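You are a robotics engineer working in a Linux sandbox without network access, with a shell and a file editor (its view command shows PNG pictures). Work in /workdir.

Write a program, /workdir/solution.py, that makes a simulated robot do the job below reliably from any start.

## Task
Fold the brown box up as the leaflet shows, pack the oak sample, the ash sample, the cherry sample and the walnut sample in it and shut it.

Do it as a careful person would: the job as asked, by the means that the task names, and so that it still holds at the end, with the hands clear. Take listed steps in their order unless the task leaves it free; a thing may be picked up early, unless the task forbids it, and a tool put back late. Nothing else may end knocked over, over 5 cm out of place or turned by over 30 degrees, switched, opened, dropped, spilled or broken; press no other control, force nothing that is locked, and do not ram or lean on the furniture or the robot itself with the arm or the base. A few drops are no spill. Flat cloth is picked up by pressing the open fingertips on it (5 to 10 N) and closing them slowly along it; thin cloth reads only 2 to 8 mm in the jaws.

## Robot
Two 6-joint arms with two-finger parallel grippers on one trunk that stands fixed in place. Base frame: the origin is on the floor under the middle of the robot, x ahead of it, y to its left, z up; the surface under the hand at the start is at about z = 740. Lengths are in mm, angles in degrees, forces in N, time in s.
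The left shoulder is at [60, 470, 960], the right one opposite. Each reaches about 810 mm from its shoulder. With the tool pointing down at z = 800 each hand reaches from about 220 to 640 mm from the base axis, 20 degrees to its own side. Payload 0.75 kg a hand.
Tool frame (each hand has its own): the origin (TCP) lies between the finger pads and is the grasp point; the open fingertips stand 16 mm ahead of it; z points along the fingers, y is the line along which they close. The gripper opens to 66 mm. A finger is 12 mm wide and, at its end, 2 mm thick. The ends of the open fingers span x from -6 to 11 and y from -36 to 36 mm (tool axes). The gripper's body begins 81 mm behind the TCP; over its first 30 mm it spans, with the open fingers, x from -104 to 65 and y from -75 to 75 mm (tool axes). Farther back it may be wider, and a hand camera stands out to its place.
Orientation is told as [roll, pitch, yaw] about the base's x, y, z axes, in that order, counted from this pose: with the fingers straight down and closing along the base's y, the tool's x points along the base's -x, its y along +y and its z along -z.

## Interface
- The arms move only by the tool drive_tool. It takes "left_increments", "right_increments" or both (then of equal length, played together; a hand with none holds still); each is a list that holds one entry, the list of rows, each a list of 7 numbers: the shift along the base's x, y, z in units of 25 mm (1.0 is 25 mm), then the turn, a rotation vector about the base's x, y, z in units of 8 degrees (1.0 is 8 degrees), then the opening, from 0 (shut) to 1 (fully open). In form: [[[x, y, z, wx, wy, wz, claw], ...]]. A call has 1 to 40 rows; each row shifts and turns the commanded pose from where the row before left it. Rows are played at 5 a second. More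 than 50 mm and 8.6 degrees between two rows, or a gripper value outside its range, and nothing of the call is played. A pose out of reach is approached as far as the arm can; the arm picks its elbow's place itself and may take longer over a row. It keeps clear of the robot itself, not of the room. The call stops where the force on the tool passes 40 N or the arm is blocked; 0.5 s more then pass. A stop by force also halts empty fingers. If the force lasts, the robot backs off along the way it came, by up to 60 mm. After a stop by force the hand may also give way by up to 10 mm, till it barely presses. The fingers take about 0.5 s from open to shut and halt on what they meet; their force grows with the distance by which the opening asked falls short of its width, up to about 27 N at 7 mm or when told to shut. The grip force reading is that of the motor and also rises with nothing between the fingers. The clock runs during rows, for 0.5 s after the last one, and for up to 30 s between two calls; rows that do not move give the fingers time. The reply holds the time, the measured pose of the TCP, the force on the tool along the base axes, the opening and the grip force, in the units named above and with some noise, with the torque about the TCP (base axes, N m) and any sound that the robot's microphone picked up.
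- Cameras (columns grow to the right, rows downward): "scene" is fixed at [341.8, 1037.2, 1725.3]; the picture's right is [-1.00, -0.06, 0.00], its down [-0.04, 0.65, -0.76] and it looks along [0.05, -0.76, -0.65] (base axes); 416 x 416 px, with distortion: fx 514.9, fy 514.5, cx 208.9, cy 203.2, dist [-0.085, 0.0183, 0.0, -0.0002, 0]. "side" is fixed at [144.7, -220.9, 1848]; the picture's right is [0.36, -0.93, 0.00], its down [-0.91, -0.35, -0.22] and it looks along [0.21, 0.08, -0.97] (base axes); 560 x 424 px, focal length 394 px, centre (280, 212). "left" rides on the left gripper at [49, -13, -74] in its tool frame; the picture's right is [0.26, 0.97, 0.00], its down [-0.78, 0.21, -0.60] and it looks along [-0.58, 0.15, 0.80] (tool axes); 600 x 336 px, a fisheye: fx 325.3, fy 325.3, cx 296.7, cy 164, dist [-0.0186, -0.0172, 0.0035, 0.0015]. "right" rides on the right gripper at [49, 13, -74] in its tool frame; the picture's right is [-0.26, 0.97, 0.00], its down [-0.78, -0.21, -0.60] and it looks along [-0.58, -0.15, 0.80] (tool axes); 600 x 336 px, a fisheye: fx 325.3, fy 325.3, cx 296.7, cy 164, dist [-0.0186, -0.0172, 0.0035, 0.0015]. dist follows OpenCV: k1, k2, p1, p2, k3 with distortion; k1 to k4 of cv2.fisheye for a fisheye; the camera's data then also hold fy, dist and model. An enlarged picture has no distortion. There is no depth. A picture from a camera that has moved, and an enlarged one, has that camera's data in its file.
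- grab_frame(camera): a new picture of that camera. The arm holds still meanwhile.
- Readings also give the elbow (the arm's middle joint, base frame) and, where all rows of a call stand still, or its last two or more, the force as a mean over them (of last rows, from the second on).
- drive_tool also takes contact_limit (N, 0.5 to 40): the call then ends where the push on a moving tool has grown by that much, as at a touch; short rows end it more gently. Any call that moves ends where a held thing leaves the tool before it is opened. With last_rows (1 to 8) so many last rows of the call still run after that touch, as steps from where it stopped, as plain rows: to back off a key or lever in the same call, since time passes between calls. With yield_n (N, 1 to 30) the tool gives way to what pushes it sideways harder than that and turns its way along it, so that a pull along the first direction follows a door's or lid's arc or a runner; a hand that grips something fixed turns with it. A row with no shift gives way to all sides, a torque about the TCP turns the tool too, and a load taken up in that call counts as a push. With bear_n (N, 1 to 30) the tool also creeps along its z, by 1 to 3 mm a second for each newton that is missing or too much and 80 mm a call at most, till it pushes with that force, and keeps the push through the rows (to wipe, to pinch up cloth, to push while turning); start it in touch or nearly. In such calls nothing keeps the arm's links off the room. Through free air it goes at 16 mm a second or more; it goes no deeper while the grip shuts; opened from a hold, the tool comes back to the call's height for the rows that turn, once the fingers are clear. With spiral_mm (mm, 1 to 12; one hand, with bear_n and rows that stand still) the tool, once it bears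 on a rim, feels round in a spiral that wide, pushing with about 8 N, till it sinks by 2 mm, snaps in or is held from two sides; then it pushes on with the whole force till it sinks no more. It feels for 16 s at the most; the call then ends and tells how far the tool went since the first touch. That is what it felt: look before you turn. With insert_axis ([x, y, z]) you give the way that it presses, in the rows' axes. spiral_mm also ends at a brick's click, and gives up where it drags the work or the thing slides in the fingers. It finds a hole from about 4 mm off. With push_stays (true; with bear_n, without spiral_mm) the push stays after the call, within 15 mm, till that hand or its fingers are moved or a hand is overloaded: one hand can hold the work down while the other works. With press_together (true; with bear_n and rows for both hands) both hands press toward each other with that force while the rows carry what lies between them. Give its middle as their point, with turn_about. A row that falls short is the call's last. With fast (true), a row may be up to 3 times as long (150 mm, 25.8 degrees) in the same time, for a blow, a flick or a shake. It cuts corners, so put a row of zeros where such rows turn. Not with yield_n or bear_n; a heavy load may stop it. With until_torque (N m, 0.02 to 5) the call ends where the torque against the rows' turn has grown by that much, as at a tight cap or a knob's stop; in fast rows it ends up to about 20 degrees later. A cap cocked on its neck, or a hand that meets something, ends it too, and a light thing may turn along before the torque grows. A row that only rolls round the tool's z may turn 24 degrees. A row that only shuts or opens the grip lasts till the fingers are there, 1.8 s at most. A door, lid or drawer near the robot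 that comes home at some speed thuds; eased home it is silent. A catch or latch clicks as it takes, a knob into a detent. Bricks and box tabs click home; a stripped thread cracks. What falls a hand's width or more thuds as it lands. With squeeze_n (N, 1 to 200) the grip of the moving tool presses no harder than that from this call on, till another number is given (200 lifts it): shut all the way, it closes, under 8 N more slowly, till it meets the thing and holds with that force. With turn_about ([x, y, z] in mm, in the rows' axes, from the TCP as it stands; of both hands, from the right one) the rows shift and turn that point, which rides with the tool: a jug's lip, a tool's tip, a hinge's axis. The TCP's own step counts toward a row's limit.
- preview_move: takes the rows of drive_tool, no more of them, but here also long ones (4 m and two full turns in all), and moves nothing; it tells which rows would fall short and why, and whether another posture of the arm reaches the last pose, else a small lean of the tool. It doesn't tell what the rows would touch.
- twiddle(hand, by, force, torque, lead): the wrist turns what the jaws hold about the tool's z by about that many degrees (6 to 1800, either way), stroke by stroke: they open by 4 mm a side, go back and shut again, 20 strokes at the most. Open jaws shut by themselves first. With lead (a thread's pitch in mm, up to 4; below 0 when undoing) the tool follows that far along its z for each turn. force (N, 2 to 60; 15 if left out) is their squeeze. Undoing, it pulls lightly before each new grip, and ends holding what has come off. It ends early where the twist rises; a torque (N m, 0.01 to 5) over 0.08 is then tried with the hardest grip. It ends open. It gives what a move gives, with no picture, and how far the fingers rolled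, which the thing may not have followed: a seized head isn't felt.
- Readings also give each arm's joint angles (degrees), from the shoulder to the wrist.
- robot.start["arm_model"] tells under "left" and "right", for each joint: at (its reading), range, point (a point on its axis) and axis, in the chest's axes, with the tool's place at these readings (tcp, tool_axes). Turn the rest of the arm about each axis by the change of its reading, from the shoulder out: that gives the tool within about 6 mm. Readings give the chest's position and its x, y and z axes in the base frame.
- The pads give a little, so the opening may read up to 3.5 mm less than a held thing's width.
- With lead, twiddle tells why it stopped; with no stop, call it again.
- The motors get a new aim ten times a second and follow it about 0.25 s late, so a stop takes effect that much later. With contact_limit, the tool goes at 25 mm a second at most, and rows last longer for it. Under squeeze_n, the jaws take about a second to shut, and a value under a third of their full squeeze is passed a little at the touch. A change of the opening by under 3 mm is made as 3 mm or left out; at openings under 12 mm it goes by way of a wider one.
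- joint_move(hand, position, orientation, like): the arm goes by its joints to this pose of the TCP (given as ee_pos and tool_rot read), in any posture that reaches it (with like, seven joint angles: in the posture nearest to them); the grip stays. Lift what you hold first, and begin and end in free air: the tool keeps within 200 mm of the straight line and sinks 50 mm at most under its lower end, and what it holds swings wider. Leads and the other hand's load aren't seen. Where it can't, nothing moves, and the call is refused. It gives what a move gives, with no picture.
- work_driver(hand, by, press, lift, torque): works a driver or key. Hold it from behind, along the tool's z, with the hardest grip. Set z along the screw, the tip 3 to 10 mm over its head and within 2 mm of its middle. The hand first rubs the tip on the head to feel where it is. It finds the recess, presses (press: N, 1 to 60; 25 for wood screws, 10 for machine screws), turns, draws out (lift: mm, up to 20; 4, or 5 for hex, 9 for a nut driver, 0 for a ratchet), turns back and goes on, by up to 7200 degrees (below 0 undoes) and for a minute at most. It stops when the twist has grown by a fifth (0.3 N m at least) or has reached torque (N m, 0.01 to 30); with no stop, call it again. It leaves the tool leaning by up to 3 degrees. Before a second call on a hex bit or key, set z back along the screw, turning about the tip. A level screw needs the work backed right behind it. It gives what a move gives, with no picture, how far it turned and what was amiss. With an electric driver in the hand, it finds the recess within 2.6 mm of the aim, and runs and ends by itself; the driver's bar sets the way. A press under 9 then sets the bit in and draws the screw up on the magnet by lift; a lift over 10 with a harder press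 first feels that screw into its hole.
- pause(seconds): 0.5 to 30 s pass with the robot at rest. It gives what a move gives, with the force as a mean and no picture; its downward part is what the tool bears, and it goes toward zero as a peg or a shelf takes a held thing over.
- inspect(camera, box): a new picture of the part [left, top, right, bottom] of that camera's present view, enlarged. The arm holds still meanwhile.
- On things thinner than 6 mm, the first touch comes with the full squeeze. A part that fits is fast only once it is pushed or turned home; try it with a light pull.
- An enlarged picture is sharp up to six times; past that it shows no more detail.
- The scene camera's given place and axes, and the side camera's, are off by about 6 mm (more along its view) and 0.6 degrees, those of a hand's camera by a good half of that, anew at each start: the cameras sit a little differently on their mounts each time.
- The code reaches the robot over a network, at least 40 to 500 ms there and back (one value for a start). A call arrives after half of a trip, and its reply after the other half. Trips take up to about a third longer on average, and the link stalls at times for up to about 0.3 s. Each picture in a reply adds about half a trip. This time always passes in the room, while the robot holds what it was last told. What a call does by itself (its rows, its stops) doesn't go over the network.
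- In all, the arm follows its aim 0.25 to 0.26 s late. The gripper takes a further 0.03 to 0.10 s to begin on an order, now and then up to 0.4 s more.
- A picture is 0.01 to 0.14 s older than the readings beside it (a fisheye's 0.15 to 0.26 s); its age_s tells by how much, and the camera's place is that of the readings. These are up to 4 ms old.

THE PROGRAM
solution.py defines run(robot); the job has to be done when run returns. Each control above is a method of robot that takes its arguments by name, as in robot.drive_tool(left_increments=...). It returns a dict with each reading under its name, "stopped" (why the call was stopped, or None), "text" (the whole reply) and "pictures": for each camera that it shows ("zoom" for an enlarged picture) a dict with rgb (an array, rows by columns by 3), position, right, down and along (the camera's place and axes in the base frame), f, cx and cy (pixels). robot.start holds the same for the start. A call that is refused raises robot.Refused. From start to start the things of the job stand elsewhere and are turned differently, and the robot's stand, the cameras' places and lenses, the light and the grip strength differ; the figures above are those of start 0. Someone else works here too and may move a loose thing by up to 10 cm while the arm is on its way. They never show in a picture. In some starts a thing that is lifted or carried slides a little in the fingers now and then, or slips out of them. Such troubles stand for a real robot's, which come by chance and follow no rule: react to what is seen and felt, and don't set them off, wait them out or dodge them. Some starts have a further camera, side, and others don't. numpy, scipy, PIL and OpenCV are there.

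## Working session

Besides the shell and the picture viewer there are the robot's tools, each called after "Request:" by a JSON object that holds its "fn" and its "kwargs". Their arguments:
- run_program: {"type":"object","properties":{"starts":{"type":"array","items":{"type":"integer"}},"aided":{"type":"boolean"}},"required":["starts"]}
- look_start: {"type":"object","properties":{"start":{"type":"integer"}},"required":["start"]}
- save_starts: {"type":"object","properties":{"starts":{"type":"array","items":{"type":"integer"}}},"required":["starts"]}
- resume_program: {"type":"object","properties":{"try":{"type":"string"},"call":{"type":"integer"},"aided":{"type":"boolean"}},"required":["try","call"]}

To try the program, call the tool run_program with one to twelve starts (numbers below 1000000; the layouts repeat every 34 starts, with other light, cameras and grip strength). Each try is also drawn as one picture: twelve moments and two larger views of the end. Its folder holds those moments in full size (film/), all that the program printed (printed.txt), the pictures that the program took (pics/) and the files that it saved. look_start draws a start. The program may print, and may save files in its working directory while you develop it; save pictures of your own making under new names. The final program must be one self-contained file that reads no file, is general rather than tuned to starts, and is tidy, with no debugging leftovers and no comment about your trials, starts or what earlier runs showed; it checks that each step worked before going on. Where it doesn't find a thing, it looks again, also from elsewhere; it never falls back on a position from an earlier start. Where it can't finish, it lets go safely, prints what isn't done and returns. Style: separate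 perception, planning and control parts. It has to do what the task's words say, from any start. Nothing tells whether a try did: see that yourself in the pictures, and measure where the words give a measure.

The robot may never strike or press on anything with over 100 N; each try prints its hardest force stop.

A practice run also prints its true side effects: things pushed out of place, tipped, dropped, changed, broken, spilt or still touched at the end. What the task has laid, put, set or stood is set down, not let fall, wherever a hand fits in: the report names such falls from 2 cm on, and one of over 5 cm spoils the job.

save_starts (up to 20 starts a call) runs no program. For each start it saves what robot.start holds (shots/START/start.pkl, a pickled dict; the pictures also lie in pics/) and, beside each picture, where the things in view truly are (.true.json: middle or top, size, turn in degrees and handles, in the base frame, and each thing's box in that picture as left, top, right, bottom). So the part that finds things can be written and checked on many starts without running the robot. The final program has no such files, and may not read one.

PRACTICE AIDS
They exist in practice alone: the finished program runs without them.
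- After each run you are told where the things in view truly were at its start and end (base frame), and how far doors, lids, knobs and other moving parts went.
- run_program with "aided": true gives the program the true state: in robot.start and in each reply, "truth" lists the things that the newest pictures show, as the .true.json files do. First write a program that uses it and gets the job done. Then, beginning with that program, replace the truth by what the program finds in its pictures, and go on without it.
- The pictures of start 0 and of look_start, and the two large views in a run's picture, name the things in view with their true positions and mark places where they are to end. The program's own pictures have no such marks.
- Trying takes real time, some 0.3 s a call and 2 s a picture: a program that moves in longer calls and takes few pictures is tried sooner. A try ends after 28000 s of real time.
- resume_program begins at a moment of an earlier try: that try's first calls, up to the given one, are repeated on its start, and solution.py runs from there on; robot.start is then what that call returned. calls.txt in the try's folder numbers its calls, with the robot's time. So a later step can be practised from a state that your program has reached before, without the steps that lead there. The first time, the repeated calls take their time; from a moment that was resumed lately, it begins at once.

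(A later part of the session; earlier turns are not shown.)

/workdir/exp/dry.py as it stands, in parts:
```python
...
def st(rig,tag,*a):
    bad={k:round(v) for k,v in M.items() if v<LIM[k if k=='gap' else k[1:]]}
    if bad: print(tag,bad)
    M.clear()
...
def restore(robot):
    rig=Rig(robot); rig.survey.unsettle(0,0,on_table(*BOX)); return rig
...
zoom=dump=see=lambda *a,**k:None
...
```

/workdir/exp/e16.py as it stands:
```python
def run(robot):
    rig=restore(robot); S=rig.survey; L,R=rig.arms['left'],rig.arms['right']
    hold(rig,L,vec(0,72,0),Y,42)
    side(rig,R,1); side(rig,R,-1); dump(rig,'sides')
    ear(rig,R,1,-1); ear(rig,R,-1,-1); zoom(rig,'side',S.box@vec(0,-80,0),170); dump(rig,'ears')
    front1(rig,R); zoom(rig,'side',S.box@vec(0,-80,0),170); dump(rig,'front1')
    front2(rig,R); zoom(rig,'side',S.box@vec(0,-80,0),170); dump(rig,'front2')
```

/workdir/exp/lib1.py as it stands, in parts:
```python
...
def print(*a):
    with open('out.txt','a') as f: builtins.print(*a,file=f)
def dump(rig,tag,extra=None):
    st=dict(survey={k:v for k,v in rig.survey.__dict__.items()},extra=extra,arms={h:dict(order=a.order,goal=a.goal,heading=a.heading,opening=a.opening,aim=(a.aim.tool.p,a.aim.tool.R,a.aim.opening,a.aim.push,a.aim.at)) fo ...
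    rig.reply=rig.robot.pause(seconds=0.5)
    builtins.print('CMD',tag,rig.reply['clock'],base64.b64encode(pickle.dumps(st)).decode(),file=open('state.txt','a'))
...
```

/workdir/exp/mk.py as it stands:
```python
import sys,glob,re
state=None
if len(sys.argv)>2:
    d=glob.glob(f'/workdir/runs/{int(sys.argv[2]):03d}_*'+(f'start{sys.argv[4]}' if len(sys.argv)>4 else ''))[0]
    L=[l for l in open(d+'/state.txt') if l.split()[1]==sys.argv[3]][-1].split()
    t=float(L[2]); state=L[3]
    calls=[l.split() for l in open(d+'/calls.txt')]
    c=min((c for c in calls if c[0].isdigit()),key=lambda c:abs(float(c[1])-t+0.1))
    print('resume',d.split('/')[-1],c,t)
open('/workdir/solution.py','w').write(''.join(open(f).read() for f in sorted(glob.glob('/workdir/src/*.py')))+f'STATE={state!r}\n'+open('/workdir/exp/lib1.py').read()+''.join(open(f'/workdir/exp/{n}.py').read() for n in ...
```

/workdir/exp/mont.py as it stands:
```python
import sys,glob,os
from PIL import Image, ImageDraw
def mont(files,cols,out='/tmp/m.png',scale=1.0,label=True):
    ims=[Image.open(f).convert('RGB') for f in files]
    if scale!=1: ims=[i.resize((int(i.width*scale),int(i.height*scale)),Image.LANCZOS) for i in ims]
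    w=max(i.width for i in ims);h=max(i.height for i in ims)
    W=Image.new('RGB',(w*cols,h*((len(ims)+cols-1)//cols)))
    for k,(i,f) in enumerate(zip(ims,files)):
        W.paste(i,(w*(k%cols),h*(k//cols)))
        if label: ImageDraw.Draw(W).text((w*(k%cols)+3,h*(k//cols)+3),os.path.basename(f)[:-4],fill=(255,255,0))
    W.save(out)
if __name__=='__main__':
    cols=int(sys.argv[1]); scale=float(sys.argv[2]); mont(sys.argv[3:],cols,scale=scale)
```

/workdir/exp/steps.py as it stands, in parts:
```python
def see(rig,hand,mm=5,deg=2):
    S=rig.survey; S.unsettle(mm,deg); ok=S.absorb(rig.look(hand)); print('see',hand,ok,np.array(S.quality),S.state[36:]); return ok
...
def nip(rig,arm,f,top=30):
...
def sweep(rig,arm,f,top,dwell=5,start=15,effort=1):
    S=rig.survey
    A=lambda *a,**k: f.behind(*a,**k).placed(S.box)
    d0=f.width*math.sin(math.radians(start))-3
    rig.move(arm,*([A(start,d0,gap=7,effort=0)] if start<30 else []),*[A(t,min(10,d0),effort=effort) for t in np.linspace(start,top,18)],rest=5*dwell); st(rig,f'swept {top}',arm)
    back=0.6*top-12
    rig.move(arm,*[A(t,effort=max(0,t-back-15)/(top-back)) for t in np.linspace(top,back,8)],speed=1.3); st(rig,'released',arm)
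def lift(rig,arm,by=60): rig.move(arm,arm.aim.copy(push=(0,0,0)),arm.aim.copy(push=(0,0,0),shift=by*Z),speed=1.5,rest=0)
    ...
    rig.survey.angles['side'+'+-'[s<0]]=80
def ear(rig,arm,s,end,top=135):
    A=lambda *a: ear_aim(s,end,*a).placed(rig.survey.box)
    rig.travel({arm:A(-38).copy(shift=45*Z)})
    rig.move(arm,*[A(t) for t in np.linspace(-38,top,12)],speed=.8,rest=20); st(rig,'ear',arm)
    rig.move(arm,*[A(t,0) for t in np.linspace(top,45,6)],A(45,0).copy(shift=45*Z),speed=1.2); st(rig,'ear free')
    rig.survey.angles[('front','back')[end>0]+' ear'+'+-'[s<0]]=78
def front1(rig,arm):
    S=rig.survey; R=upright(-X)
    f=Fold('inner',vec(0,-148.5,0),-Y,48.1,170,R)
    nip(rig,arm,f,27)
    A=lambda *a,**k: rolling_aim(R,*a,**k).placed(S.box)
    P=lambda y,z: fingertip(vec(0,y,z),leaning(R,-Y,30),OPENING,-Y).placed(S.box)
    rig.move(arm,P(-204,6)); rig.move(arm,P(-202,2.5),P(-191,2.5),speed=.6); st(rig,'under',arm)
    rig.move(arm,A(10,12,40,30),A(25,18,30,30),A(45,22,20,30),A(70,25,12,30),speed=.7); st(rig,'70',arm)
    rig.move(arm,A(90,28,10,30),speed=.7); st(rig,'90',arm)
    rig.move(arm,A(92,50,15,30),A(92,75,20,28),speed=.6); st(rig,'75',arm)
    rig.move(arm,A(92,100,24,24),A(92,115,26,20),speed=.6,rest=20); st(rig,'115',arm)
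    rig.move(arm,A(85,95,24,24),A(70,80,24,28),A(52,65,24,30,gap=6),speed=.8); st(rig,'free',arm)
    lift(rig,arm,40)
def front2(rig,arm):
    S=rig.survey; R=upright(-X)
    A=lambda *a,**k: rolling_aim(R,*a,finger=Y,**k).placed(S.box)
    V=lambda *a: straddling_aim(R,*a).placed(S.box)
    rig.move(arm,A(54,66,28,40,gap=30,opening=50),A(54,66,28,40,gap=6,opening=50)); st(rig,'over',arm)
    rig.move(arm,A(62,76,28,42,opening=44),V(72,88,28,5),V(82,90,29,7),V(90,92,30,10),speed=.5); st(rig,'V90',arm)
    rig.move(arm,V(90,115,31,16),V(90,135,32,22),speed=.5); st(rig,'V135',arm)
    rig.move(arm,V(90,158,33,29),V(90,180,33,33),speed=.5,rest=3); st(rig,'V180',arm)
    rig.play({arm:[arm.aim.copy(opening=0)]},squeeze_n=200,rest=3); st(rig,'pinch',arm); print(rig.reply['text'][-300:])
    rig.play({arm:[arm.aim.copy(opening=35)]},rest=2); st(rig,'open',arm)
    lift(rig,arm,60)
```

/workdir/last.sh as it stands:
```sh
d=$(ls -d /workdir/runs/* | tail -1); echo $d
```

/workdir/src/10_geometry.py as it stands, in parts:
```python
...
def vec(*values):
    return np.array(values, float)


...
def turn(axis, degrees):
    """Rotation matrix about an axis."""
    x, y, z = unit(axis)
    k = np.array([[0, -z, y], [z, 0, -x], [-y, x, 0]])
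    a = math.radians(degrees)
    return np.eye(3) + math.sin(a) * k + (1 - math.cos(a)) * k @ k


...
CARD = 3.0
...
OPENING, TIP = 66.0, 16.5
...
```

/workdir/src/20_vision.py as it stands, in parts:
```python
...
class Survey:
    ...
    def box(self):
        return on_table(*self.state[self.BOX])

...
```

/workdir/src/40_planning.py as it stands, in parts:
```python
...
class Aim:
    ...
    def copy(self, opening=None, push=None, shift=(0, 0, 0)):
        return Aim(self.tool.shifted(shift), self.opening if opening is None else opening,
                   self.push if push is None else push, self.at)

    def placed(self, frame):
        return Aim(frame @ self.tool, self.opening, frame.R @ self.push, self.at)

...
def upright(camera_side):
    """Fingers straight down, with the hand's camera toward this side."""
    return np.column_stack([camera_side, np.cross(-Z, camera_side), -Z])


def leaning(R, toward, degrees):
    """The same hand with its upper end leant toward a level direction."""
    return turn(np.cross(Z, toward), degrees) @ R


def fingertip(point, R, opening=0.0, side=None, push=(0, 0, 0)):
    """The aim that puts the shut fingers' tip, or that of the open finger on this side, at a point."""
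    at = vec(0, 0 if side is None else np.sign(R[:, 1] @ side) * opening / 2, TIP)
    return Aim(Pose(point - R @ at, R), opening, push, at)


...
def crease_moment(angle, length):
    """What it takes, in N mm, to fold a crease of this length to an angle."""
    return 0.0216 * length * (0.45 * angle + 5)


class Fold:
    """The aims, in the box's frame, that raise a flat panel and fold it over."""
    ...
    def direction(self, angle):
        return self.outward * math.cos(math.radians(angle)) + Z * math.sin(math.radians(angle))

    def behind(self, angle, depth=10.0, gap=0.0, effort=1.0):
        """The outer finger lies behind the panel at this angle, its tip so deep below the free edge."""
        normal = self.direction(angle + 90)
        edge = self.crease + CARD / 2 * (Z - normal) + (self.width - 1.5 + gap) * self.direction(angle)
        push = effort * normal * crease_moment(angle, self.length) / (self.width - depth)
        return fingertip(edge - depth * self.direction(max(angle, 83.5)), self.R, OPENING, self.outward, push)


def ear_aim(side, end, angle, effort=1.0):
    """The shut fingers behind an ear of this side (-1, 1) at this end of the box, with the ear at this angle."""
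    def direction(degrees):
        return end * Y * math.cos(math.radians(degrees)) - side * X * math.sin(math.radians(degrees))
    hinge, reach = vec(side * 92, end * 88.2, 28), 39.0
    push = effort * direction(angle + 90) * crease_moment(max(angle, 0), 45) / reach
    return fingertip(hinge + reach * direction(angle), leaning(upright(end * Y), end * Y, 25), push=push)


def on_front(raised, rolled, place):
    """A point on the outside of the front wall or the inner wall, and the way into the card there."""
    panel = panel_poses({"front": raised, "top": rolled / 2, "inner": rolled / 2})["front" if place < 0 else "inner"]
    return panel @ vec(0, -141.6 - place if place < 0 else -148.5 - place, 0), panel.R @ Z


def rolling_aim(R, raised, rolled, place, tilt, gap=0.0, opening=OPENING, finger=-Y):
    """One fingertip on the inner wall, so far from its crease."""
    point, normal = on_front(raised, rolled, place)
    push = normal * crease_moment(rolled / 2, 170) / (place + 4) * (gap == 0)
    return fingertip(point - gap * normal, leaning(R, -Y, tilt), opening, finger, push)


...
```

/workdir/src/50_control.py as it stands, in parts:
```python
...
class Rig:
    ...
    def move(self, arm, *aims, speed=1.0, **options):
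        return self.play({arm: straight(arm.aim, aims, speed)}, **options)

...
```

Request:
{"fn": "resume_program", "kwargs": {"try": "019_start0", "call": 26, "aided": true}}

```text
start 0: the program ran to its end; ended at 228 s after 70 calls; force stops 0; side effects: sample box is still touched; picture: runs/026_start0/film.png
truly, at the start (base frame, mm): brown box middle [342.0, -49.0, 741.0], turned 9.0 degrees; oak sample middle [439.0, 334.0, 750.0], turned 92.0 degrees; brown box inside top [342.0, -47.0, 743.0], turned 9.0 degrees; ash sample middle [270.0, -350.0, 750.0], turned 50.0 degrees; cherry sample middle [660.0, 392.0, 750.0], turned 11.0 degrees; walnut sample middle [548.0, -415.0, 750.0], turned -151.0 degrees; brown box right lid wing middle [407.0, 195.0, 741.0], turned to 0.0 degrees (shut 90.0, open 0.0); brown box right back ear middle [435.0, 83.0, 741.0], turned to 0.0 degrees (shut 90.0, open 0.0); brown box lid middle [308.0, 177.0, 741.0], turned to 0.0 degrees (shut 90.0, open 0.0); brown box back wall middle [325.0, 66.0, 741.0], turned to -0.0 degrees (shut 90.0, open 0.0); brown box inner wall middle [369.0, -220.0, 741.0], turned to 0.0 degrees (shut 90.0, open 0.0); brown box wall top middle [365.0, -192.0, 741.0], turned to -0.0 degrees (shut 90.0, open 0.0); brown box front wall middle [360.0, -164.0, 741.0], turned to -0.0 degrees (shut 90.0, open 0.0); brown box right front ear middle [471.0, -148.0, 741.0], turned to -0.0 degrees (shut 90.0, open 0.0); brown box lid flap middle [291.0, 282.0, 741.0], turned to 0.0 degrees (shut 90.0, open 0.0); brown box right side middle [453.0, -32.0, 741.0], turned to 0.0 degrees (shut 90.0, open 0.0)
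truly, at the end (base frame, mm): brown box middle [398.0, -58.0, 741.0], turned 3.0 degrees; oak sample middle [455.0, 339.0, 750.0], turned 114.0 degrees; brown box inside top [398.0, -56.0, 743.0], turned 3.0 degrees; ash sample middle [270.0, -350.0, 750.0], turned 50.0 degrees; cherry sample middle [660.0, 392.0, 750.0], turned 11.0 degrees; walnut sample middle [548.0, -415.0, 750.0], turned -151.0 degrees; brown box inner wall middle [403.0, -144.0, 807.0], turned to 2.8 degrees (shut 90.0, open 0.0); brown box back wall middle [392.0, 59.0, 742.0], turned to 0.7 degrees (shut 90.0, open 0.0); brown box wall top middle [404.0, -166.0, 790.0], turned to 73.4 degrees (shut 90.0, open 0.0); brown box front wall middle [404.0, -159.0, 765.0], turned to 66.3 degrees (shut 90.0, open 0.0); brown box right front ear middle [474.0, -136.0, 776.0], turned to 100.9 degrees (shut 90.0, open 0.0); brown box right back ear middle [489.0, 64.0, 764.0], turned to -0.6 degrees (shut 90.0, open 0.0); brown box left back ear middle [282.0, 53.0, 748.0], turned to 0.1 degrees (shut 90.0, open 0.0); brown box right side middle [495.0, -52.0, 764.0], turned to 64.8 degrees (shut 90.0, open 0.0); brown box left side middle [288.0, -64.0, 748.0], turned to 15.8 degrees (shut 90.0, open 0.0); brown box left front ear middle [294.0, -181.0, 748.0], turned to 0.0 degrees (shut 90.0, open 0.0)
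truly, parts that move: brown box right lid wing turns from 90 (shut) to 0 (open) degrees: 0 at the start, 0 to 0.2 on the way, 0.2 at the end; brown box right back ear turns from 90 (shut) to 0 (open) degrees: 0 at the start, -7 to 0.2 on the way, -0.6 at the end; brown box lid turns from 90 (shut) to 0 (open) degrees: 0 at the start, -0.5 to 0 on the way, -0.5 at the end; brown box back wall turns from 90 (shut) to 0 (open) degrees: -0 at the start, -0 to 0.7 on the way, 0.7 at the end; brown box inner wall turns from 90 (shut) to 0 (open) degrees: 0 at the start, -2.7 to 15.2 on the way, 2.8 at the end; brown box wall top turns from 90 (shut) to 0 (open) degrees: -0 at the start, -0 to 129.3 on the way, 73.4 at the end; brown box front wall turns from 90 (shut) to 0 (open) degrees: -0 at the start, -0.2 to 112.1 on the way, 66.3 at the end; brown box right front ear turns from 90 (shut) to 0 (open) degrees: -0 at the start, -7 to 171.6 on the way, 100.9 at the end
```

```bash
cd /workdir; d=$(./last.sh); cut -c1-220 $d/out.txt | sed 's/, 74[12]\]/]/; s/\/0  $//' | grep -v '^slid\|^squeeze'; python3 exp/mont.py 3 0.75 $d/pics/*zoom.png
```

```text
hold l at[-0.2 72.3  3.1] err[-0.2  0.3  0.1] r[-0.3 -0.1 -0.3] F[-3.2  7.5 29.3] w52.0  box[397, -55] 3
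see right True [111.  139.    0.1   0.7] [392.2 -55.4   2.9]
rolled Q8.1 r at[ 77.5 -56.2  -0. ] err[ 1.  -1.2 -3. ] r[-0.1 -0.1 -0.5] F[16.3  6.  16.7] w53.2 rs=34 box[397, -56] 3
back Q0.1 r at[ 74.8 -57.3   3.5] err[-1.7 -2.3 -1.5] r[-0.3  0.5 -0.2] F[-5.6 -3.7  1.1] w66.0 rs=12 box[397, -56] 3
swept 138 r at[ 52.8 -54.4  28.6] err[-3.9  0.6 -1.7] r[-0.1 -0.   0.2] F[9.9 2.7 1.2] w66.0 rs=138 rbe=-7 rfe=-7 box[396, -57] 3
released r at[101.  -57.8  35.5] err[-1.9 -2.8 -1.9] r[-0.4  0.7 -0.4] F[-6.7 -4.3  1.4] w66.0 rs=81 box[396, -57] 3
see right True [ 50.  104.    0.1   1.3] [391.6 -58.5   2. ]
rolled Q8.2 r at[-75.3 -58.4   0.4] err[ 1.2 -3.4 -2.6] r[ 0.1  0.6 -0.6] F[-5.5 -1.8 24.5] w56.5 ls=36 rs=81 box[397, -57] 3
back Q0.2 r at[-75.8 -51.1   7.5] err[0.7 3.9 2.5] r[ 1.1 -0.5  0.3] F[ 2.6  4.2 -3. ] w66.0 ls=14 rs=81 box[397, -57] 3
swept 138 r at[-44.  -63.2  28.7] err[12.7 -8.2 -1.7] r[ 0.4 -0.7 -1.5] F[-3.3 -3.3  1.4] w66.0 rs=81 ls=16 box[398, -57] 3
released r at[-101.9  -52.9   38.9] err[1.  2.1 1.6] r[ 0.5 -0.6  0.2] F[ 4.3  3.5 -3.1] w66.0 ls=16 rs=81 box[398, -57] 3
ear r at[ 62.9 -58.   28.9] err[-1.5  2.6  0.9] r[0.2 0.3 0.3] F[-3.9 -2.5  1.9] w0.0 rfe=138 rs=74 wt=1 ls=16 box[398, -57] 3
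ear free rfe=79 wt=1 rs=73 ls=16 box[398, -57] 3
ear r at[-70.1 -56.3  28.9] err[-5.7  4.4  0.9] r[0.1 0.1 0.6] F[-2.8 -2.8  1.9] w0.0 ls=16 wt=1 rs=73 rfe=78 box[398, -57] 3
ear free wt=1 rs=73 ls=16 rfe=78 box[398, -57] 3
see right True [34.  74.   0.4  1.1] [393.8 -58.8   2.7]
rolled Q8.2 r at[  -3.7 -135.7    0.2] err[-3.7  2.8 -2.8] r[-0.6  0.   0.7] F[-2.3 -8.4 24.7] w56.2 iw=15 wt=21 rfe=78 rs=73 ls=16 box[398, -58] 3
back Q0.0 r at[   0.8 -139.3    6.1] err[ 0.8 -0.8  1.1] r[-0.2 -0.1  0.1] F[ 3.8  2.7 -3.3] w66.0 wt=5 rfe=78 rs=73 ls=16 box[398, -58] 3
under r at[  -0.8 -195.5    2.4] err[-0.8 -4.5 -0.1] r[-0.7  0.5 -0.1] F[-4.4 -3.9  2.5] w66.0 wt=5 rfe=78 rs=73 ls=16 box[398, -58] 3
70 r at[  -2.8 -108.7   68.4] err[-2.8  1.3  1. ] r[-0.5 -0.1  0.3] F[-3.6 -6.1  2.7] w66.0 iw=6 wt=13 fw=72 rfe=83 rs=73 ls=16 box[398, -58] 3
90 r at[ -5.  -83.5  67.3] err[-5.   3.  -0.4] r[-0.5  0.2  0.8] F[-3.3 -4.7  1.5] w66.0 iw=5 wt=11 fw=93 rfe=102 rs=74 ls=16 box[398, -58] 3
75 r at[ -4.7 -67.3  62.4] err[-4.7 -1.  -0.3] r[-0.8  0.9  0.1] F[-7.  -6.9  7.4] w66.0 iw=8 wt=19 fw=105 rfe=152 rs=70 ls=16 box[398, -58] 3
115 r at[ -4.9 -56.8  47.8] err[-4.9  3.2  3.3] r[ 0.1  0.7 -0. ] F[-4.9  0.2  9. ] w65.1 iw=8 wt=66 fw=110 rfe=156 rs=61 ls=16 box[398, -58] 3
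free r at[  -0.2 -120.3   72.9] err[-0.2 -1.4  0.4] r[-0.5 -0.3  0.1] F[ 4.8  2.8 -2. ] w66.0 iw=3 wt=36 fw=62 rfe=92 rs=65 ls=16 box[398, -58] 3
over r at[  -2.3 -112.7   76.1] err[-2.3  1.1 -0.8] r[-0.7 -0.2  0.7] F[-4.7 -1.7  0.7] w49.9 iw=3 wt=36 fw=62 rfe=92 rs=65 ls=16 box[398, -58] 3
V90 r at[ -2.5 -61.1  53.3] err[-2.5 -4.5 -3.4] r[-0.6  0.8  0.2] F[-5.1 -6.   4.6] w39.8 wt=56 fw=106 iw=5 rfe=150 rs=68 ls=16 box[398, -58] 3
V135 r at[ -2.1 -56.3  37.3] err[-2.1  5.2  4.8] r[0.2 0.  0.3] F[-4.  -2.2  7.5] w31.2 wt=94 fw=112 iw=8 rfe=168 rs=60 ls=16 box[398, -58] 3
V180 r at[ -2.4 -66.5  31.8] err[-2.4 16.7 13.3] r[ 1.6 -0.8  0.4] F[-0.8  4.9 13.8] w20.2 wt=117 fw=110 iw=4 rfe=172 rs=60 ls=16 box[398, -58] 3
pinch r at[ -2.2 -69.1  32.5] err[-2.2 14.1 14. ] r[ 1.1 -0.7  0.4] F[-2.7  3.1 18.4] w17.6 wt=128 fw=107 iw=-3 rfe=171 rs=62 ls=16 box[398, -58] 3
ght_gripper_force: 24.0
right_joint angles: [45.7, 36.4, 0.0, 89.7, -0.6, 49.6, 42.9]
right_elbow: [217.9, -308.1, 1166.1]
right joints allow a turn about the tool's z of: [130.0, -210.0]
chest position: [-0.6, 0.1, 960.0]
chest axes: [[1.0, 0.0, 0.0007], [0.0, 1.0, -0.0001], [-0.0007, 0.0001, 1.0]]
open r at[ -1.7 -76.9  22.9] err[-1.7  6.3  4.4] r[ 0.3 -0.4  0.1] F[-0.9  1.2  4. ] w34.9 wt=129 iw=8 fw=87 rfe=165 rs=63 ls=16 box[398, -58] 3
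```

View /tmp/m.png

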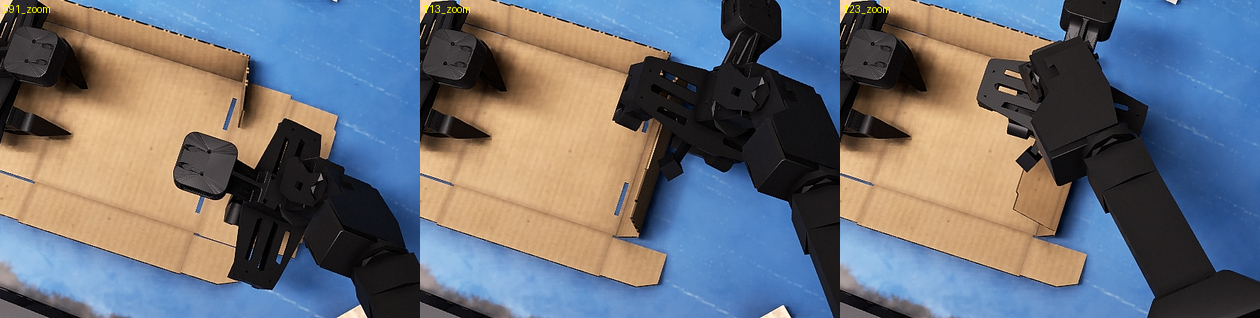

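```bash
cd /workdir; python3 - <<'EOF'
s=open('src/40_planning.py').read()
s=s.replace('''    def behind(self''','''    def foot(self, out, press=0.0, inward=0.0):
        """The outer fingertip on the table, so far beyond the free edge."""
        return fingertip(self.crease + (self.width + out) * self.outward + (press == 0) * 4 * Z, self.R, OPENING,
                         self.outward, -press * Z - inward * self.outward)

    def behind(self''')
s=s.replace('''        push = effort * normal * crease_moment(angle, self.length) / (self.width - depth)
''','''        push = effort * (normal * crease_moment(angle, self.length) / (self.width - depth)
                         - self.direction(angle) * np.interp(angle, (55, 85), (4, 0)))
''')
s=s.replace("hinge, reach = vec(side * 92, end * 88.2, 28), 39.0","hinge, reach = vec(side * 91, end * 88.2, np.interp(angle, (60, 120), (30, 20))), 39.0")
open('src/40_planning.py','w').write(s)
s=open('exp/steps.py').read()
s=s.replace('''    d0=f.width*math.sin(math.radians(start))-3
    rig.move(arm,*([A(start,d0,gap=7,effort=0)] if start<30 else []),*[A(t,min(10,d0),effort=effort) for t in np.linspace(start,top,18)],rest=5*dwell)''','''    if start<30:
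        rig.move(arm,*[f.foot(*a).placed(S.box) for a in ((6,),(6,5),(-2,5,6))],speed=.6); st(rig,'foot',arm)
    rig.move(arm,*[A(t,effort=effort) for t in np.linspace(start,top,18)],rest=5*dwell)''')
s=s.replace("def ear(rig,arm,s,end,top=135)","def ear(rig,arm,s,end,top=120)")
a=s.index("    rig.move(arm,P(-204,6))"); b=s.index("def front2")
s=s[:a]+'''    rig.move(arm,P(-204,6),P(-204,0).copy(push=-4*Z),P(-190,0).copy(push=-4*Z+3*Y),speed=.6); st(rig,'under',arm)
    rig.move(arm,A(10,12,38,30),A(25,18,30,30),A(45,25,27,30),A(68,38,27,30),speed=.7); st(rig,'68',arm)
    rig.move(arm,A(80,55,27,30),speed=.7); st(rig,'80/55',arm)
    rig.move(arm,A(85,78,27,28),speed=.6); st(rig,'85/78',arm)
    rig.move(arm,A(85,100,27,24),speed=.6); st(rig,'85/100',arm)
    rig.move(arm,A(85,120,27,20),speed=.6,rest=20); st(rig,'85/120',arm)
    rig.move(arm,A(78,100,27,24),A(65,82,27,28),A(48,65,27,30,gap=6),speed=.8); st(rig,'free',arm)
    lift(rig,arm,40)
'''+s[b:]
s=s.replace("V(72,88,28,5),V(82,90,29,7),V(90,92,30,10)","V(70,88,28,5),V(80,92,28,7),V(87,98,28,10)").replace("V(90,115,31,16),V(90,135,32,22)","V(88,118,29,16),V(89,138,30,22)").replace("V(90,158,33,29),V(90,180,33,33)","V(90,160,31,28),V(90,180,33,33)").replace("; print(rig.reply['text'][-300:])","")
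open('exp/steps.py','w').write(s)
EOF
sed -i 's/zoom(rig,.side.,S.box@vec(0,-80,0),170); dump(rig,.ears.)/dump(rig,"ears")/' exp/e16.py
timeout 280 python3 exp/dry.py steps+e16 391 -54 3; python3 exp/mk.py steps+e16 19 dragged
cat > show.sh <<'EOF'
d=$(/workdir/last.sh); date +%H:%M; cut -c1-230 $d/out.txt | sed 's/, 74[12]\]/]/; s/\/0  $//; s/ r\[[^]]*\]//; s/  */ /g; s/\[ /[/g' | grep -v "${1:-^slid\|^squeeze\|^back\|^see}"
EOF
chmod +x show.sh
```

```text
hold {'lhull': 24}
slid Q {'rrange': 4}
squeeze Q {'rrange': 4}
rolled Q {'rrange': 7}
back Q {'rrange': 10}
foot {'rrange': 9}
swept 138 {'rrange': 11}
time 165
resume 019_start0 ['26', '44.0', 's', 'pause'] 44.0
```

Request:
{"fn": "resume_program", "kwargs": {"try": "019_start0", "call": 26, "aided": true}}

```text
start 0: the program ran to its end; ended at 219 s after 65 calls; force stops 2, the hardest at 41 N; side effects: none; picture: runs/027_start0/film.png
truly, at the start (base frame, mm): brown box middle [342.0, -49.0, 741.0], turned 9.0 degrees; oak sample middle [439.0, 334.0, 750.0], turned 92.0 degrees; brown box inside top [342.0, -47.0, 743.0], turned 9.0 degrees; ash sample middle [270.0, -350.0, 750.0], turned 50.0 degrees; cherry sample middle [660.0, 392.0, 750.0], turned 11.0 degrees; walnut sample middle [548.0, -415.0, 750.0], turned -151.0 degrees; brown box right lid wing middle [407.0, 195.0, 741.0], turned to 0.0 degrees (shut 90.0, open 0.0); brown box right back ear middle [435.0, 83.0, 741.0], turned to 0.0 degrees (shut 90.0, open 0.0); brown box lid middle [308.0, 177.0, 741.0], turned to 0.0 degrees (shut 90.0, open 0.0); brown box back wall middle [325.0, 66.0, 741.0], turned to -0.0 degrees (shut 90.0, open 0.0); brown box inner wall middle [369.0, -220.0, 741.0], turned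 to 0.0 degrees (shut 90.0, open 0.0); brown box wall top middle [365.0, -192.0, 741.0], turned to -0.0 degrees (shut 90.0, open 0.0); brown box front wall middle [360.0, -164.0, 741.0], turned to -0.0 degrees (shut 90.0, open 0.0); brown box right front ear middle [471.0, -148.0, 741.0], turned to -0.0 degrees (shut 90.0, open 0.0); brown box lid flap middle [291.0, 282.0, 741.0], turned to 0.0 degrees (shut 90.0, open 0.0); brown box right side middle [453.0, -32.0, 741.0], turned to 0.0 degrees (shut 90.0, open 0.0)
truly, at the end (base frame, mm): brown box middle [418.0, -52.0, 742.0], turned 13.0 degrees; oak sample middle [473.0, 356.0, 750.0], turned 133.0 degrees; brown box inside top [418.0, -51.0, 743.0], turned 13.0 degrees; ash sample middle [270.0, -350.0, 750.0], turned 50.0 degrees; cherry sample middle [660.0, 392.0, 750.0], turned 11.0 degrees; walnut sample middle [548.0, -415.0, 750.0], turned -151.0 degrees; brown box back wall middle [393.0, 62.0, 742.0], turned to -0.3 degrees (shut 90.0, open 0.0); brown box right back ear middle [484.0, 81.0, 766.0], turned to -0.9 degrees (shut 90.0, open 0.0); brown box left front ear middle [361.0, -185.0, 767.0], turned to 11.8 degrees (shut 90.0, open 0.0); brown box left back ear middle [304.0, 41.0, 766.0], turned to -1.2 degrees (shut 90.0, open 0.0); brown box front wall middle [444.0, -166.0, 742.0], turned to -0.0 degrees (shut 90.0, open 0.0); brown box right side middle [509.0, -32.0, 766.0], turned to 76.2 degrees (shut 90.0, open 0.0); brown box wall top middle [450.0, -194.0, 742.0], turned to 0.7 degrees (shut 90.0, open 0.0); brown box right front ear middle [504.0, -134.0, 772.0], turned to 70.0 degrees (shut 90.0, open 0.0); brown box left side middle [330.0, -72.0, 766.0], turned to 79.6 degrees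 (shut 90.0, open 0.0); brown box inner wall middle [456.0, -221.0, 742.0], turned to -0.1 degrees (shut 90.0, open 0.0)
truly, parts that move: brown box right lid wing turns from 90 (shut) to 0 (open) degrees: 0 at the start, 0 to 0 on the way, 0 at the end; brown box right back ear turns from 90 (shut) to 0 (open) degrees: 0 at the start, -3.9 to 0.2 on the way, -0.9 at the end; brown box lid turns from 90 (shut) to 0 (open) degrees: 0 at the start, -0.5 to 0.2 on the way, 0.2 at the end; brown box back wall turns from 90 (shut) to 0 (open) degrees: -0 at the start, -0.3 to 2.5 on the way, -0.3 at the end; brown box inner wall turns from 90 (shut) to 0 (open) degrees: 0 at the start, -0.1 to 1.1 on the way, -0.1 at the end; brown box wall top turns from 90 (shut) to 0 (open) degrees: -0 at the start, -0.2 to 7.3 on the way, 0.7 at the end; brown box front wall turns from 90 (shut) to 0 (open) degrees: -0 at the start, -10.5 to 0.1 on the way, -0 at the end; brown box right front ear turns from 90 (shut) to 0 (open) degrees: -0 at the start, -3.9 to 124.5 on the way, 70 at the end
```

```bash
cd /workdir; ./show.sh; python3 exp/mont.py 3 0.75 $(./last.sh)/pics/*zoom.png
```

```text
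11:57
hold l at[0.1 72.4 3.1] err[0.1 0.4 0.1] F[-5.6 6.6 30.4] w52.0 box[397, -55] 3
rolled Q8.2 r at[77.6 -55.3 0. ] err[1.1 -0.3 -3. ] F[14.1 4.1 15.9] w53.5 rs=34 box[397, -55] 3
foot r at[133.6 -54.5 0.6] err[-1.4 0.5 0.6] F[13.6 3. 4.6] w65.8 rs=12 box[397, -55] 3
swept 138 r at[54.7 -53. 27.2] err[-3.8 2. -1.5] F[9.1 2.9 0.5] w66.0 rs=136 rbe=-4 rfe=-4 box[395, -56] 2
released r at[102.7 -55.1 36.9] err[-0.2 -0.1 -0.4] F[-2.9 -1.9 0.3] w66.0 rs=80 box[395, -56] 2
rolled Q7.8 r at[-74.5 -57.5 0.1] err[2. -2.5 -2.9] F[-9.5 -4.5 26.3] w57.6 ls=37 rs=80 box[395, -56] 2
foot r at[-135.2 -54.5 1.5] err[-0.2 0.5 1.5] F[-13.4 -6.6 11.8] w65.2 ls=14 rs=80 box[396, -56] 2
swept 138 r at[-52.8 -55.9 28.4] err[5.7 -0.9 -0.3] F[-7.9 -3.3 4.1] w66.0 ls=137 lbe=-6 lfe=-6 rs=79 box[399, -57] 4
released r at[-101.3 -52.7 38.3] err[1.6 2.3 1. ] F[4.9 4.4 -2.6] w65.5 ls=80 rs=79 box[399, -57] 4
ear r at[55.2 -64.2 21.7] err[-2. 4.5 1.7] F[-4.2 -4. 1.6] w0.0 rfe=124 rs=77 wt=1 ls=80 box[399, -57] 4
ear free rfe=71 wt=1 ls=80 rs=76 box[399, -57] 4
STOPPED stopped in row 17 (right hand): the force on the tool passed its limit at 41 N (the readings are from after the stop); the commanded pose is now the measured one []
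ear r at[-40.2 -105.5 28.9] err[0. 0. 0.] F[-0.1 0. 3. ] w0.0 lfe=35 bw=2 fw=-10 wt=7 lbe=-1 ls=107 rs=76 rfe=71 box[414, -46, 745] 5/2 STOP stopped in row 17 (right hand): the force on the tool passed its limit 
ear free lfe=16 bw=2 fw=-4 iw=1 lbe=-2 ls=107 rs=76 rfe=70 box[401, -58, 771] 4/13 
rolled Q0.0 r at[-5.3 -141.4 -0.1] err[-5.3 -2.9 -3.1] F[-3.2 -8.3 24.8] w34.4 lfe=12 lbe=-1 rfe=70 rs=76 box[415, -65] 12
STOPPED stopped in row 2 (right hand): the force on the tool passed its limit at 40 N (the readings are from after the stop); the commanded pose is now the measured one []
under r at[-4. -177.8 4.9] err[-4. 12.2 4.9] F[-3.3 -2.1 1.6] w65.5 lfe=12 lbe=-1 rs=76 ls=80 rfe=70 box[418, -52] 13
68 r at[-1. -96. 87.9] err[-1. 8.7 6.8] F[-2.7 -1.7 -0.6] w65.5 lbe=-1 lfe=12 rs=76 ls=80 rfe=70 box[418, -52] 13
80/55 r at[-2.1 -72.7 83. ] err[-2.1 7.5 5.6] F[-4.9 -3. 0.4] w65.5 lbe=-1 ls=80 lfe=12 rs=76 rfe=70 box[418, -52] 13
85/78 r at[-1.4 -61.6 69.8] err[-1.4 5.1 3.5] F[-3.4 -3.5 1.5] w65.5 lbe=-1 ls=80 lfe=12 rs=76 rfe=70 box[418, -52] 13
85/100 r at[0. -62.5 57.9] err[0. 1.6 2.6] F[-3. -3.3 0.8] w65.5 ls=80 lbe=-1 lfe=12 rs=76 rfe=70 box[418, -52] 13
85/120 r at[3.2 -67.5 46.4] err[3.2 -2.3 1.2] F[-3.9 -3.5 0.9] w65.5 ls=80 lbe=-1 lfe=12 rfe=70 rs=76 box[418, -52] 13
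free r at[5. -119.2 81.4] err[5. 3.3 8.1] F[4.7 2.8 -2.3] w65.5 lfe=12 lbe=-1 rs=76 ls=80 rfe=70 box[418, -52] 13
over r at[3. -109.8 84. ] err[3. 4.1 7.2] F[-3.1 -2. 1.1] w50.5 lfe=12 lbe=-1 rs=76 ls=80 rfe=70 box[418, -52] 13
V90 r at[-0.4 -59.5 58.1] err[-0.4 1.7 2.8] F[-4.1 -4.2 1.8] w35.5 lfe=12 lbe=-1 ls=80 rfe=70 rs=76 box[418, -52] 13
V135 r at[1.7 -62.5 37.5] err[1.7 2. 4.4] F[-4.2 -4.4 1.5] w28.3 lfe=12 ls=80 lbe=-1 rfe=70 rs=76 box[418, -52] 13
V180 r at[3.7 -78.1 27.2] err[3.7 5.1 8.7] F[-2.2 -1.4 1.9] w15.1 lfe=12 rfe=70 lbe=-1 ls=80 rs=76 box[418, -52] 13
pinch r at[3.8 -78.5 27.2] err[3.8 4.7 8.7] F[-3.2 -4.9 0.6] w0.0 lfe=12 rfe=70 lbe=-1 ls=80 rs=76 box[418, -52] 13
open r at[4.1 -78.2 27.2] err[4.1 5. 8.7] F[-2.6 -2.6 2.3] w34.9 lfe=12 rfe=70 lbe=-1 ls=80 rs=76 box[418, -52] 13
```

```bash
cd /workdir; python3 - <<'EOF'
s=open('src/40_planning.py').read()
a=s.index("def ear_aim"); b=s.index("def on_front")
s=s[:a]+'''def ear_aim(side, end, angle, effort=1.0):
    """A fingertip low down behind the ear of this side (-1, 1) and end of the box, with the ear at this angle."""
    along, ahead = (turn(Z, side * end * a) @ (end * Y) for a in (angle, angle + 90))
    point = vec(side * 90, end * 88.2, 12 + 13 * max(0.0, -side * along[0])) + 47 * along - CARD / 2 * ahead
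    lean = 22 * end * Y + 14 * side * X * (end * along[1])
    R = leaning(turn(Z, side * end * max(angle, 0) / 2) @ upright(end * Y), lean, np.linalg.norm(lean))
    return fingertip(point, R, 45.0, -ahead, effort * ahead * crease_moment(max(angle, 0), 70) / 47)


'''+s[b:]
open('src/40_planning.py','w').write(s)
s=open('exp/steps.py').read()
s=s.replace("def ear(rig,arm,s,end,top=120)","def ear(rig,arm,s,end,top=118)").replace("A(-38).copy(shift=45*Z)","A(-20).copy(shift=55*Z)").replace("np.linspace(-38,top,12)],speed=.8,rest=20)","np.linspace(-20,40,5)],speed=.8); st(rig,'ear40',arm)\n    rig.move(arm,*[A(t) for t in np.linspace(40,top,7)],speed=.8,rest=20)")
s=s.replace("np.linspace(top,45,6)],A(45,0).copy(shift=45*Z)","np.linspace(top,50,6)],A(50,0).copy(shift=50*Z)")
open('exp/steps.py','w').write(s)
EOF
cat > exp/e17.py <<'EOF'
def run(robot):
    rig=restore(robot); S=rig.survey; L,R=rig.arms['left'],rig.arms['right']
    see(rig,'right',3,1)
    ear(rig,R,1,-1); ear(rig,R,-1,-1); dump(rig,"ears")
    front1(rig,R); zoom(rig,'side',S.box@vec(0,-80,0),170); dump(rig,'front1')
    front2(rig,R); zoom(rig,'side',S.box@vec(0,-80,0),170); dump(rig,'front2')
EOF
sed 's/see(rig,.right.,3,1)/hold(rig,L,vec(0,72,0),Y,42)/' exp/e17.py > exp/t.py
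timeout 280 python3 exp/dry.py steps+t 391 -54 3; python3 exp/mk.py steps+e17 27 sides
```

```text
hold {'lhull': 24}
ear40 {'rpitch': 8}
ear {'rpitch': 17}
ear free {'rpitch': 19}
time 107
resume 027_start0 ['56', '128.2', 's', 'pause'] 128.2
```

```bash
cd /workdir; python3 - <<'EOF'
s=open('src/40_planning.py').read()
s=s.replace("lean = 22 * end * Y + 14 * side * X * (end * along[1])","lean = (22 if side > 0 else np.interp(angle, (0, 90), (0, 16))) * end * Y + 12 * side * X * (end * along[1])")
open('src/40_planning.py','w').write(s)
EOF
timeout 280 python3 exp/dry.py steps+t 391 -54 3; python3 exp/mk.py steps+e17 27 sides
```

```text
hold {'lhull': 24}
time 107
resume 027_start0 ['56', '128.2', 's', 'pause'] 128.2
```

Request:
{"fn": "resume_program", "kwargs": {"try": "027_start0", "call": 56, "aided": true}}

```text
start 0: the program ran to its end; ended at 239 s after 42 calls; force stops 0; side effects: sample box is still touched; sample box inner is still touched; picture: runs/028_start0/film.png
truly, at the start (base frame, mm): brown box middle [342.0, -49.0, 741.0], turned 9.0 degrees; oak sample middle [439.0, 334.0, 750.0], turned 92.0 degrees; brown box inside top [342.0, -47.0, 743.0], turned 9.0 degrees; ash sample middle [270.0, -350.0, 750.0], turned 50.0 degrees; cherry sample middle [660.0, 392.0, 750.0], turned 11.0 degrees; walnut sample middle [548.0, -415.0, 750.0], turned -151.0 degrees; brown box right lid wing middle [407.0, 195.0, 741.0], turned to 0.0 degrees (shut 90.0, open 0.0); brown box right back ear middle [435.0, 83.0, 741.0], turned to 0.0 degrees (shut 90.0, open 0.0); brown box lid middle [308.0, 177.0, 741.0], turned to 0.0 degrees (shut 90.0, open 0.0); brown box back wall middle [325.0, 66.0, 741.0], turned to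 -0.0 degrees (shut 90.0, open 0.0); brown box inner wall middle [369.0, -220.0, 741.0], turned to 0.0 degrees (shut 90.0, open 0.0); brown box wall top middle [365.0, -192.0, 741.0], turned to -0.0 degrees (shut 90.0, open 0.0); brown box front wall middle [360.0, -164.0, 741.0], turned to -0.0 degrees (shut 90.0, open 0.0); brown box right front ear middle [471.0, -148.0, 741.0], turned to -0.0 degrees (shut 90.0, open 0.0); brown box lid flap middle [291.0, 282.0, 741.0], turned to 0.0 degrees (shut 90.0, open 0.0); brown box right side middle [453.0, -32.0, 741.0], turned to 0.0 degrees (shut 90.0, open 0.0)
truly, at the end (base frame, mm): brown box middle [401.0, -56.0, 741.0], turned 4.0 degrees; oak sample middle [455.0, 339.0, 750.0], turned 114.0 degrees; brown box inside top [400.0, -55.0, 743.0], turned 4.0 degrees; ash sample middle [270.0, -350.0, 750.0], turned 50.0 degrees; cherry sample middle [660.0, 392.0, 750.0], turned 11.0 degrees; walnut sample middle [548.0, -415.0, 750.0], turned -151.0 degrees; brown box inner wall middle [406.0, -129.0, 815.0], turned to 6.1 degrees (shut 90.0, open 0.0); brown box back wall middle [393.0, 60.0, 742.0], turned to 0.4 degrees (shut 90.0, open 0.0); brown box wall top middle [407.0, -148.0, 794.0], turned to 39.4 degrees (shut 90.0, open 0.0); brown box front wall middle [407.0, -149.0, 767.0], turned to 87.3 degrees (shut 90.0, open 0.0); brown box right front ear middle [473.0, -137.0, 774.0], turned to 96.0 degrees (shut 90.0, open 0.0); brown box left front ear middle [340.0, -146.0, 774.0], turned to 96.0 degrees (shut 90.0, open 0.0); brown box left back ear middle [298.0, 53.0, 765.0], turned to -0.8 degrees (shut 90.0, open 0.0); brown box right back ear middle [487.0, 66.0, 765.0], turned to -0.9 degrees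 (shut 90.0, open 0.0); brown box left side middle [306.0, -63.0, 765.0], turned to 72.0 degrees (shut 90.0, open 0.0); brown box right side middle [495.0, -50.0, 765.0], turned to 71.9 degrees (shut 90.0, open 0.0)
truly, parts that move: brown box right lid wing turns from 90 (shut) to 0 (open) degrees: 0 at the start, 0 to 0 on the way, 0 at the end; brown box right back ear turns from 90 (shut) to 0 (open) degrees: 0 at the start, -3.9 to 0.2 on the way, -0.9 at the end; brown box lid turns from 90 (shut) to 0 (open) degrees: 0 at the start, -0.5 to 0 on the way, -0.4 at the end; brown box back wall turns from 90 (shut) to 0 (open) degrees: -0 at the start, -0 to 0.4 on the way, 0.4 at the end; brown box inner wall turns from 90 (shut) to 0 (open) degrees: 0 at the start, 0 to 17.6 on the way, 6.1 at the end; brown box wall top turns from 90 (shut) to 0 (open) degrees: -0 at the start, -0 to 63 on the way, 39.4 at the end; brown box front wall turns from 90 (shut) to 0 (open) degrees: -0 at the start, -0.2 to 103.5 on the way, 87.3 at the end; brown box right front ear turns from 90 (shut) to 0 (open) degrees: -0 at the start, -3.9 to 151 on the way, 96 at the end
```

```bash
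cd /workdir; ./show.sh; python3 exp/mont.py 3 0.75 $(./last.sh)/pics/*zoom.png
```

```text
12:03
ear40 r at[60.4 -123.3 18.9] err[-0.5 1.9 -1.4] F[6.6 1.2 -3.9] w44.9 rfe=41 ls=80 rs=79 box[399, -57] 4
ear r at[46.9 -61.8 25.6] err[-0.9 5.7 2.1] F[-3.4 -3.3 1.2] w44.5 rfe=124 rs=76 ls=80 box[399, -57] 4
ear free rfe=71 ls=80 rs=76 box[399, -57] 4
ear40 r at[-58.1 -128.5 20.6] err[2.8 -3.3 0.3] F[-3.8 -3.2 0.6] w44.7 lfe=41 rfe=71 ls=79 rs=76 box[399, -57] 4
ear r at[-50. -64.9 26. ] err[-2.2 2.6 2.5] F[-2.9 -2.9 1.4] w44.5 lfe=121 ls=74 rfe=71 rs=76 box[399, -57] 4
ear free lfe=69 rfe=71 rs=76 ls=74 box[399, -57] 4
rolled Q8.0 r at[-3.6 -138.7 0.4] err[-3.6 -0.2 -2.6] F[-4.8 -9.2 26.2] w53.9 iw=18 wt=16 lfe=69 rfe=71 rs=76 ls=74 box[399, -57] 4
under r at[1.9 -200.7 -0. ] err[1.9 -10.7 -0. ] F[-6.4 -13.7 15.5] w66.0 iw=2 wt=2 rfe=71 lfe=69 rs=76 ls=74 box[399, -57] 4
68 r at[0.3 -105.5 81. ] err[0.3 -0.9 -0.1] F[-4.1 -5.1 0.8] w66.0 iw=10 wt=10 fw=74 rfe=84 lfe=83 ls=71 rs=72 box[399, -57] 4
80/55 r at[-1.8 -80.8 77.2] err[-1.8 -0.6 -0.3] F[-4.8 -5.6 3. ] w66.0 iw=9 wt=10 fw=92 lfe=96 rfe=96 ls=71 rs=72 box[399, -57] 4
85/78 r at[-0.9 -67.1 68.2] err[-0.9 -0.4 1.9] F[-5.2 -5.3 7.2] w65.7 iw=15 wt=29 fw=97 rfe=114 lfe=111 ls=71 rs=71 box[399, -57] 4
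85/100 r at[-0.7 -61.8 62.1] err[-0.7 2.3 6.8] F[-7.5 -5.7 13.4] w65.2 iw=15 wt=44 fw=98 rfe=121 lfe=121 rs=72 ls=72 box[399, -57] 4
85/120 r at[-0.3 -60.7 58.2] err[-0.3 4.5 13. ] F[-8.2 -3.2 19.2] w65.0 iw=15 wt=53 fw=98 rfe=129 lfe=128 rs=74 ls=75 box[399, -57] 4
free r at[2. -124. 73.9] err[2. -1.4 0.6] F[5.4 2.8 -1.9] w65.8 iw=5 wt=28 fw=55 rfe=77 lfe=77 ls=74 rs=74 box[399, -57] 4
over r at[0.8 -116.3 76.3] err[0.8 -2.4 -0.5] F[-3.8 -2. 3.2] w48.8 iw=6 wt=30 fw=60 rfe=79 lfe=79 ls=74 rs=74 box[400, -57] 4
V90 r at[0.4 -69.9 56.3] err[0.4 -8.7 1. ] F[-10.8 -10.9 13.6] w36.3 wt=54 iw=10 fw=98 rfe=128 lfe=126 ls=74 rs=73 box[400, -57] 4
V135 r at[1.7 -64.5 53.2] err[1.7 -0. 20. ] F[-15.3 -13.6 30.7] w28.6 wt=59 iw=7 fw=103 rfe=146 lfe=147 ls=71 rs=72 box[400, -56] 4
V180 r at[1.6 -63.8 52.9] err[1.6 19.4 34.4] F[-14.3 -9.1 33.9] w8.8 wt=60 iw=6 fw=104 rfe=150 lfe=149 ls=72 rs=71 box[400, -56] 4
pinch r at[1.7 -59.8 53. ] err[1.7 23.4 34.5] F[-12.5 -4.6 32. ] w0.0 wt=63 iw=6 fw=103 rfe=151 lfe=151 rs=73 ls=73 box[400, -56] 4
STOPPED None ["right hand out of reach, approached as far as the arm can: row 1 (row 1: the arm can't take that pose from this posture; short by 0.0 mm and 4.0 degrees)"]
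open r at[5. -70.6 55. ] err[0. 0. 0.] F[-0.7 -2.6 3. ] w34.5 wt=60 iw=10 fw=102 rfe=149 lfe=149 ls=72 rs=72 box[401, -56] 4/0 right hand out of reach, approached as far as the arm can: row 1 (row 1: the arm
```

```bash
cd /workdir
python3 - <<'EOF'
s=open('src/40_planning.py').read()
s=s.replace("crease_moment(rolled / 2, 170)","crease_moment(rolled / 2, 330)")
open('src/40_planning.py','w').write(s)
s=open('exp/steps.py').read()
a=s.index("    rig.move(arm,A(10,12,38,30)"); b=s.index("def front2")
s=s[:a]+'''    rig.move(arm,A(8,8,39,30),A(25,10,37,30),A(45,14,37,28),A(68,20,39,24),speed=.7); st(rig,'68',arm)
    rig.move(arm,A(79,28,40,20),A(82,45,40,20),speed=.6); st(rig,'82/45',arm)
    rig.move(arm,A(81,70,39,20),speed=.6); st(rig,'81/70',arm)
    rig.move(arm,A(80,95,38,20),speed=.6); st(rig,'80/95',arm)
    rig.move(arm,A(82,120,36,20),speed=.6,rest=20); st(rig,'82/120',arm)
    rig.move(arm,A(78,100,36,24),A(65,82,36,28),A(48,65,34,30,gap=6),speed=.8); st(rig,'free',arm)
    lift(rig,arm,40)
'''+s[b:]
s=s.replace("A(54,66,28,40,gap=30,opening=50),A(54,66,28,40,gap=6,opening=50))","A(54,66,33,40,gap=30,opening=56),A(54,66,33,40,gap=6,opening=56),squeeze_n=200)")
s=s.replace("A(62,76,28,42,opening=44),V(70,88,28,5),V(80,92,28,7),V(87,98,28,10)","A(62,76,34,42,opening=52),V(72,86,35,5),V(80,95,35,7),V(85,108,35,10)").replace("V(88,118,29,16),V(89,138,30,22)","V(88,125,35,18),V(89,142,35,25)").replace("V(90,160,31,28),V(90,180,33,33)","V(90,160,35,31),V(90,180,35,35)").replace("opening=0)]},squeeze_n=200","opening=0)]}")
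s=s.replace("rig.move(arm,P(-204,6),P(-204,0).copy(push=-4*Z),P(-190,0).copy(push=-4*Z+3*Y)","rig.move(arm,P(-204,6),P(-204,0).copy(push=-3*Z),P(-190,0).copy(push=-3*Z+4*Y)")
s=s.replace("f=Fold('inner',vec(0,-148.5,0),-Y,48.1,170,R)\n    nip(rig,arm,f,27)","f=Fold('inner',vec(0,-148.5,0),-Y,48.1,170,R)\n    nip(rig,arm,f,33)")
open('exp/steps.py','w').write(s)
EOF
cat > exp/e17.py <<'EOF'
def run(robot):
    rig=restore(robot); S=rig.survey; L,R=rig.arms['left'],rig.arms['right']
    front1(rig,R); zoom(rig,'side',S.box@vec(0,-80,0),170); dump(rig,'front1')
    front2(rig,R); zoom(rig,'side',S.box@vec(0,-80,0),170); dump(rig,'front2')
EOF
sed 's/^    front1/    hold(rig,L,vec(0,72,0),Y,42); front1/' exp/e17.py > exp/t.py
timeout 280 python3 exp/dry.py steps+t 391 -54 3; python3 exp/mk.py steps+e17 28 ears
```

```text
hold {'lhull': 24}
time 69
resume 028_start0 ['67', '170.3', 's', 'pause'] 170.3
```

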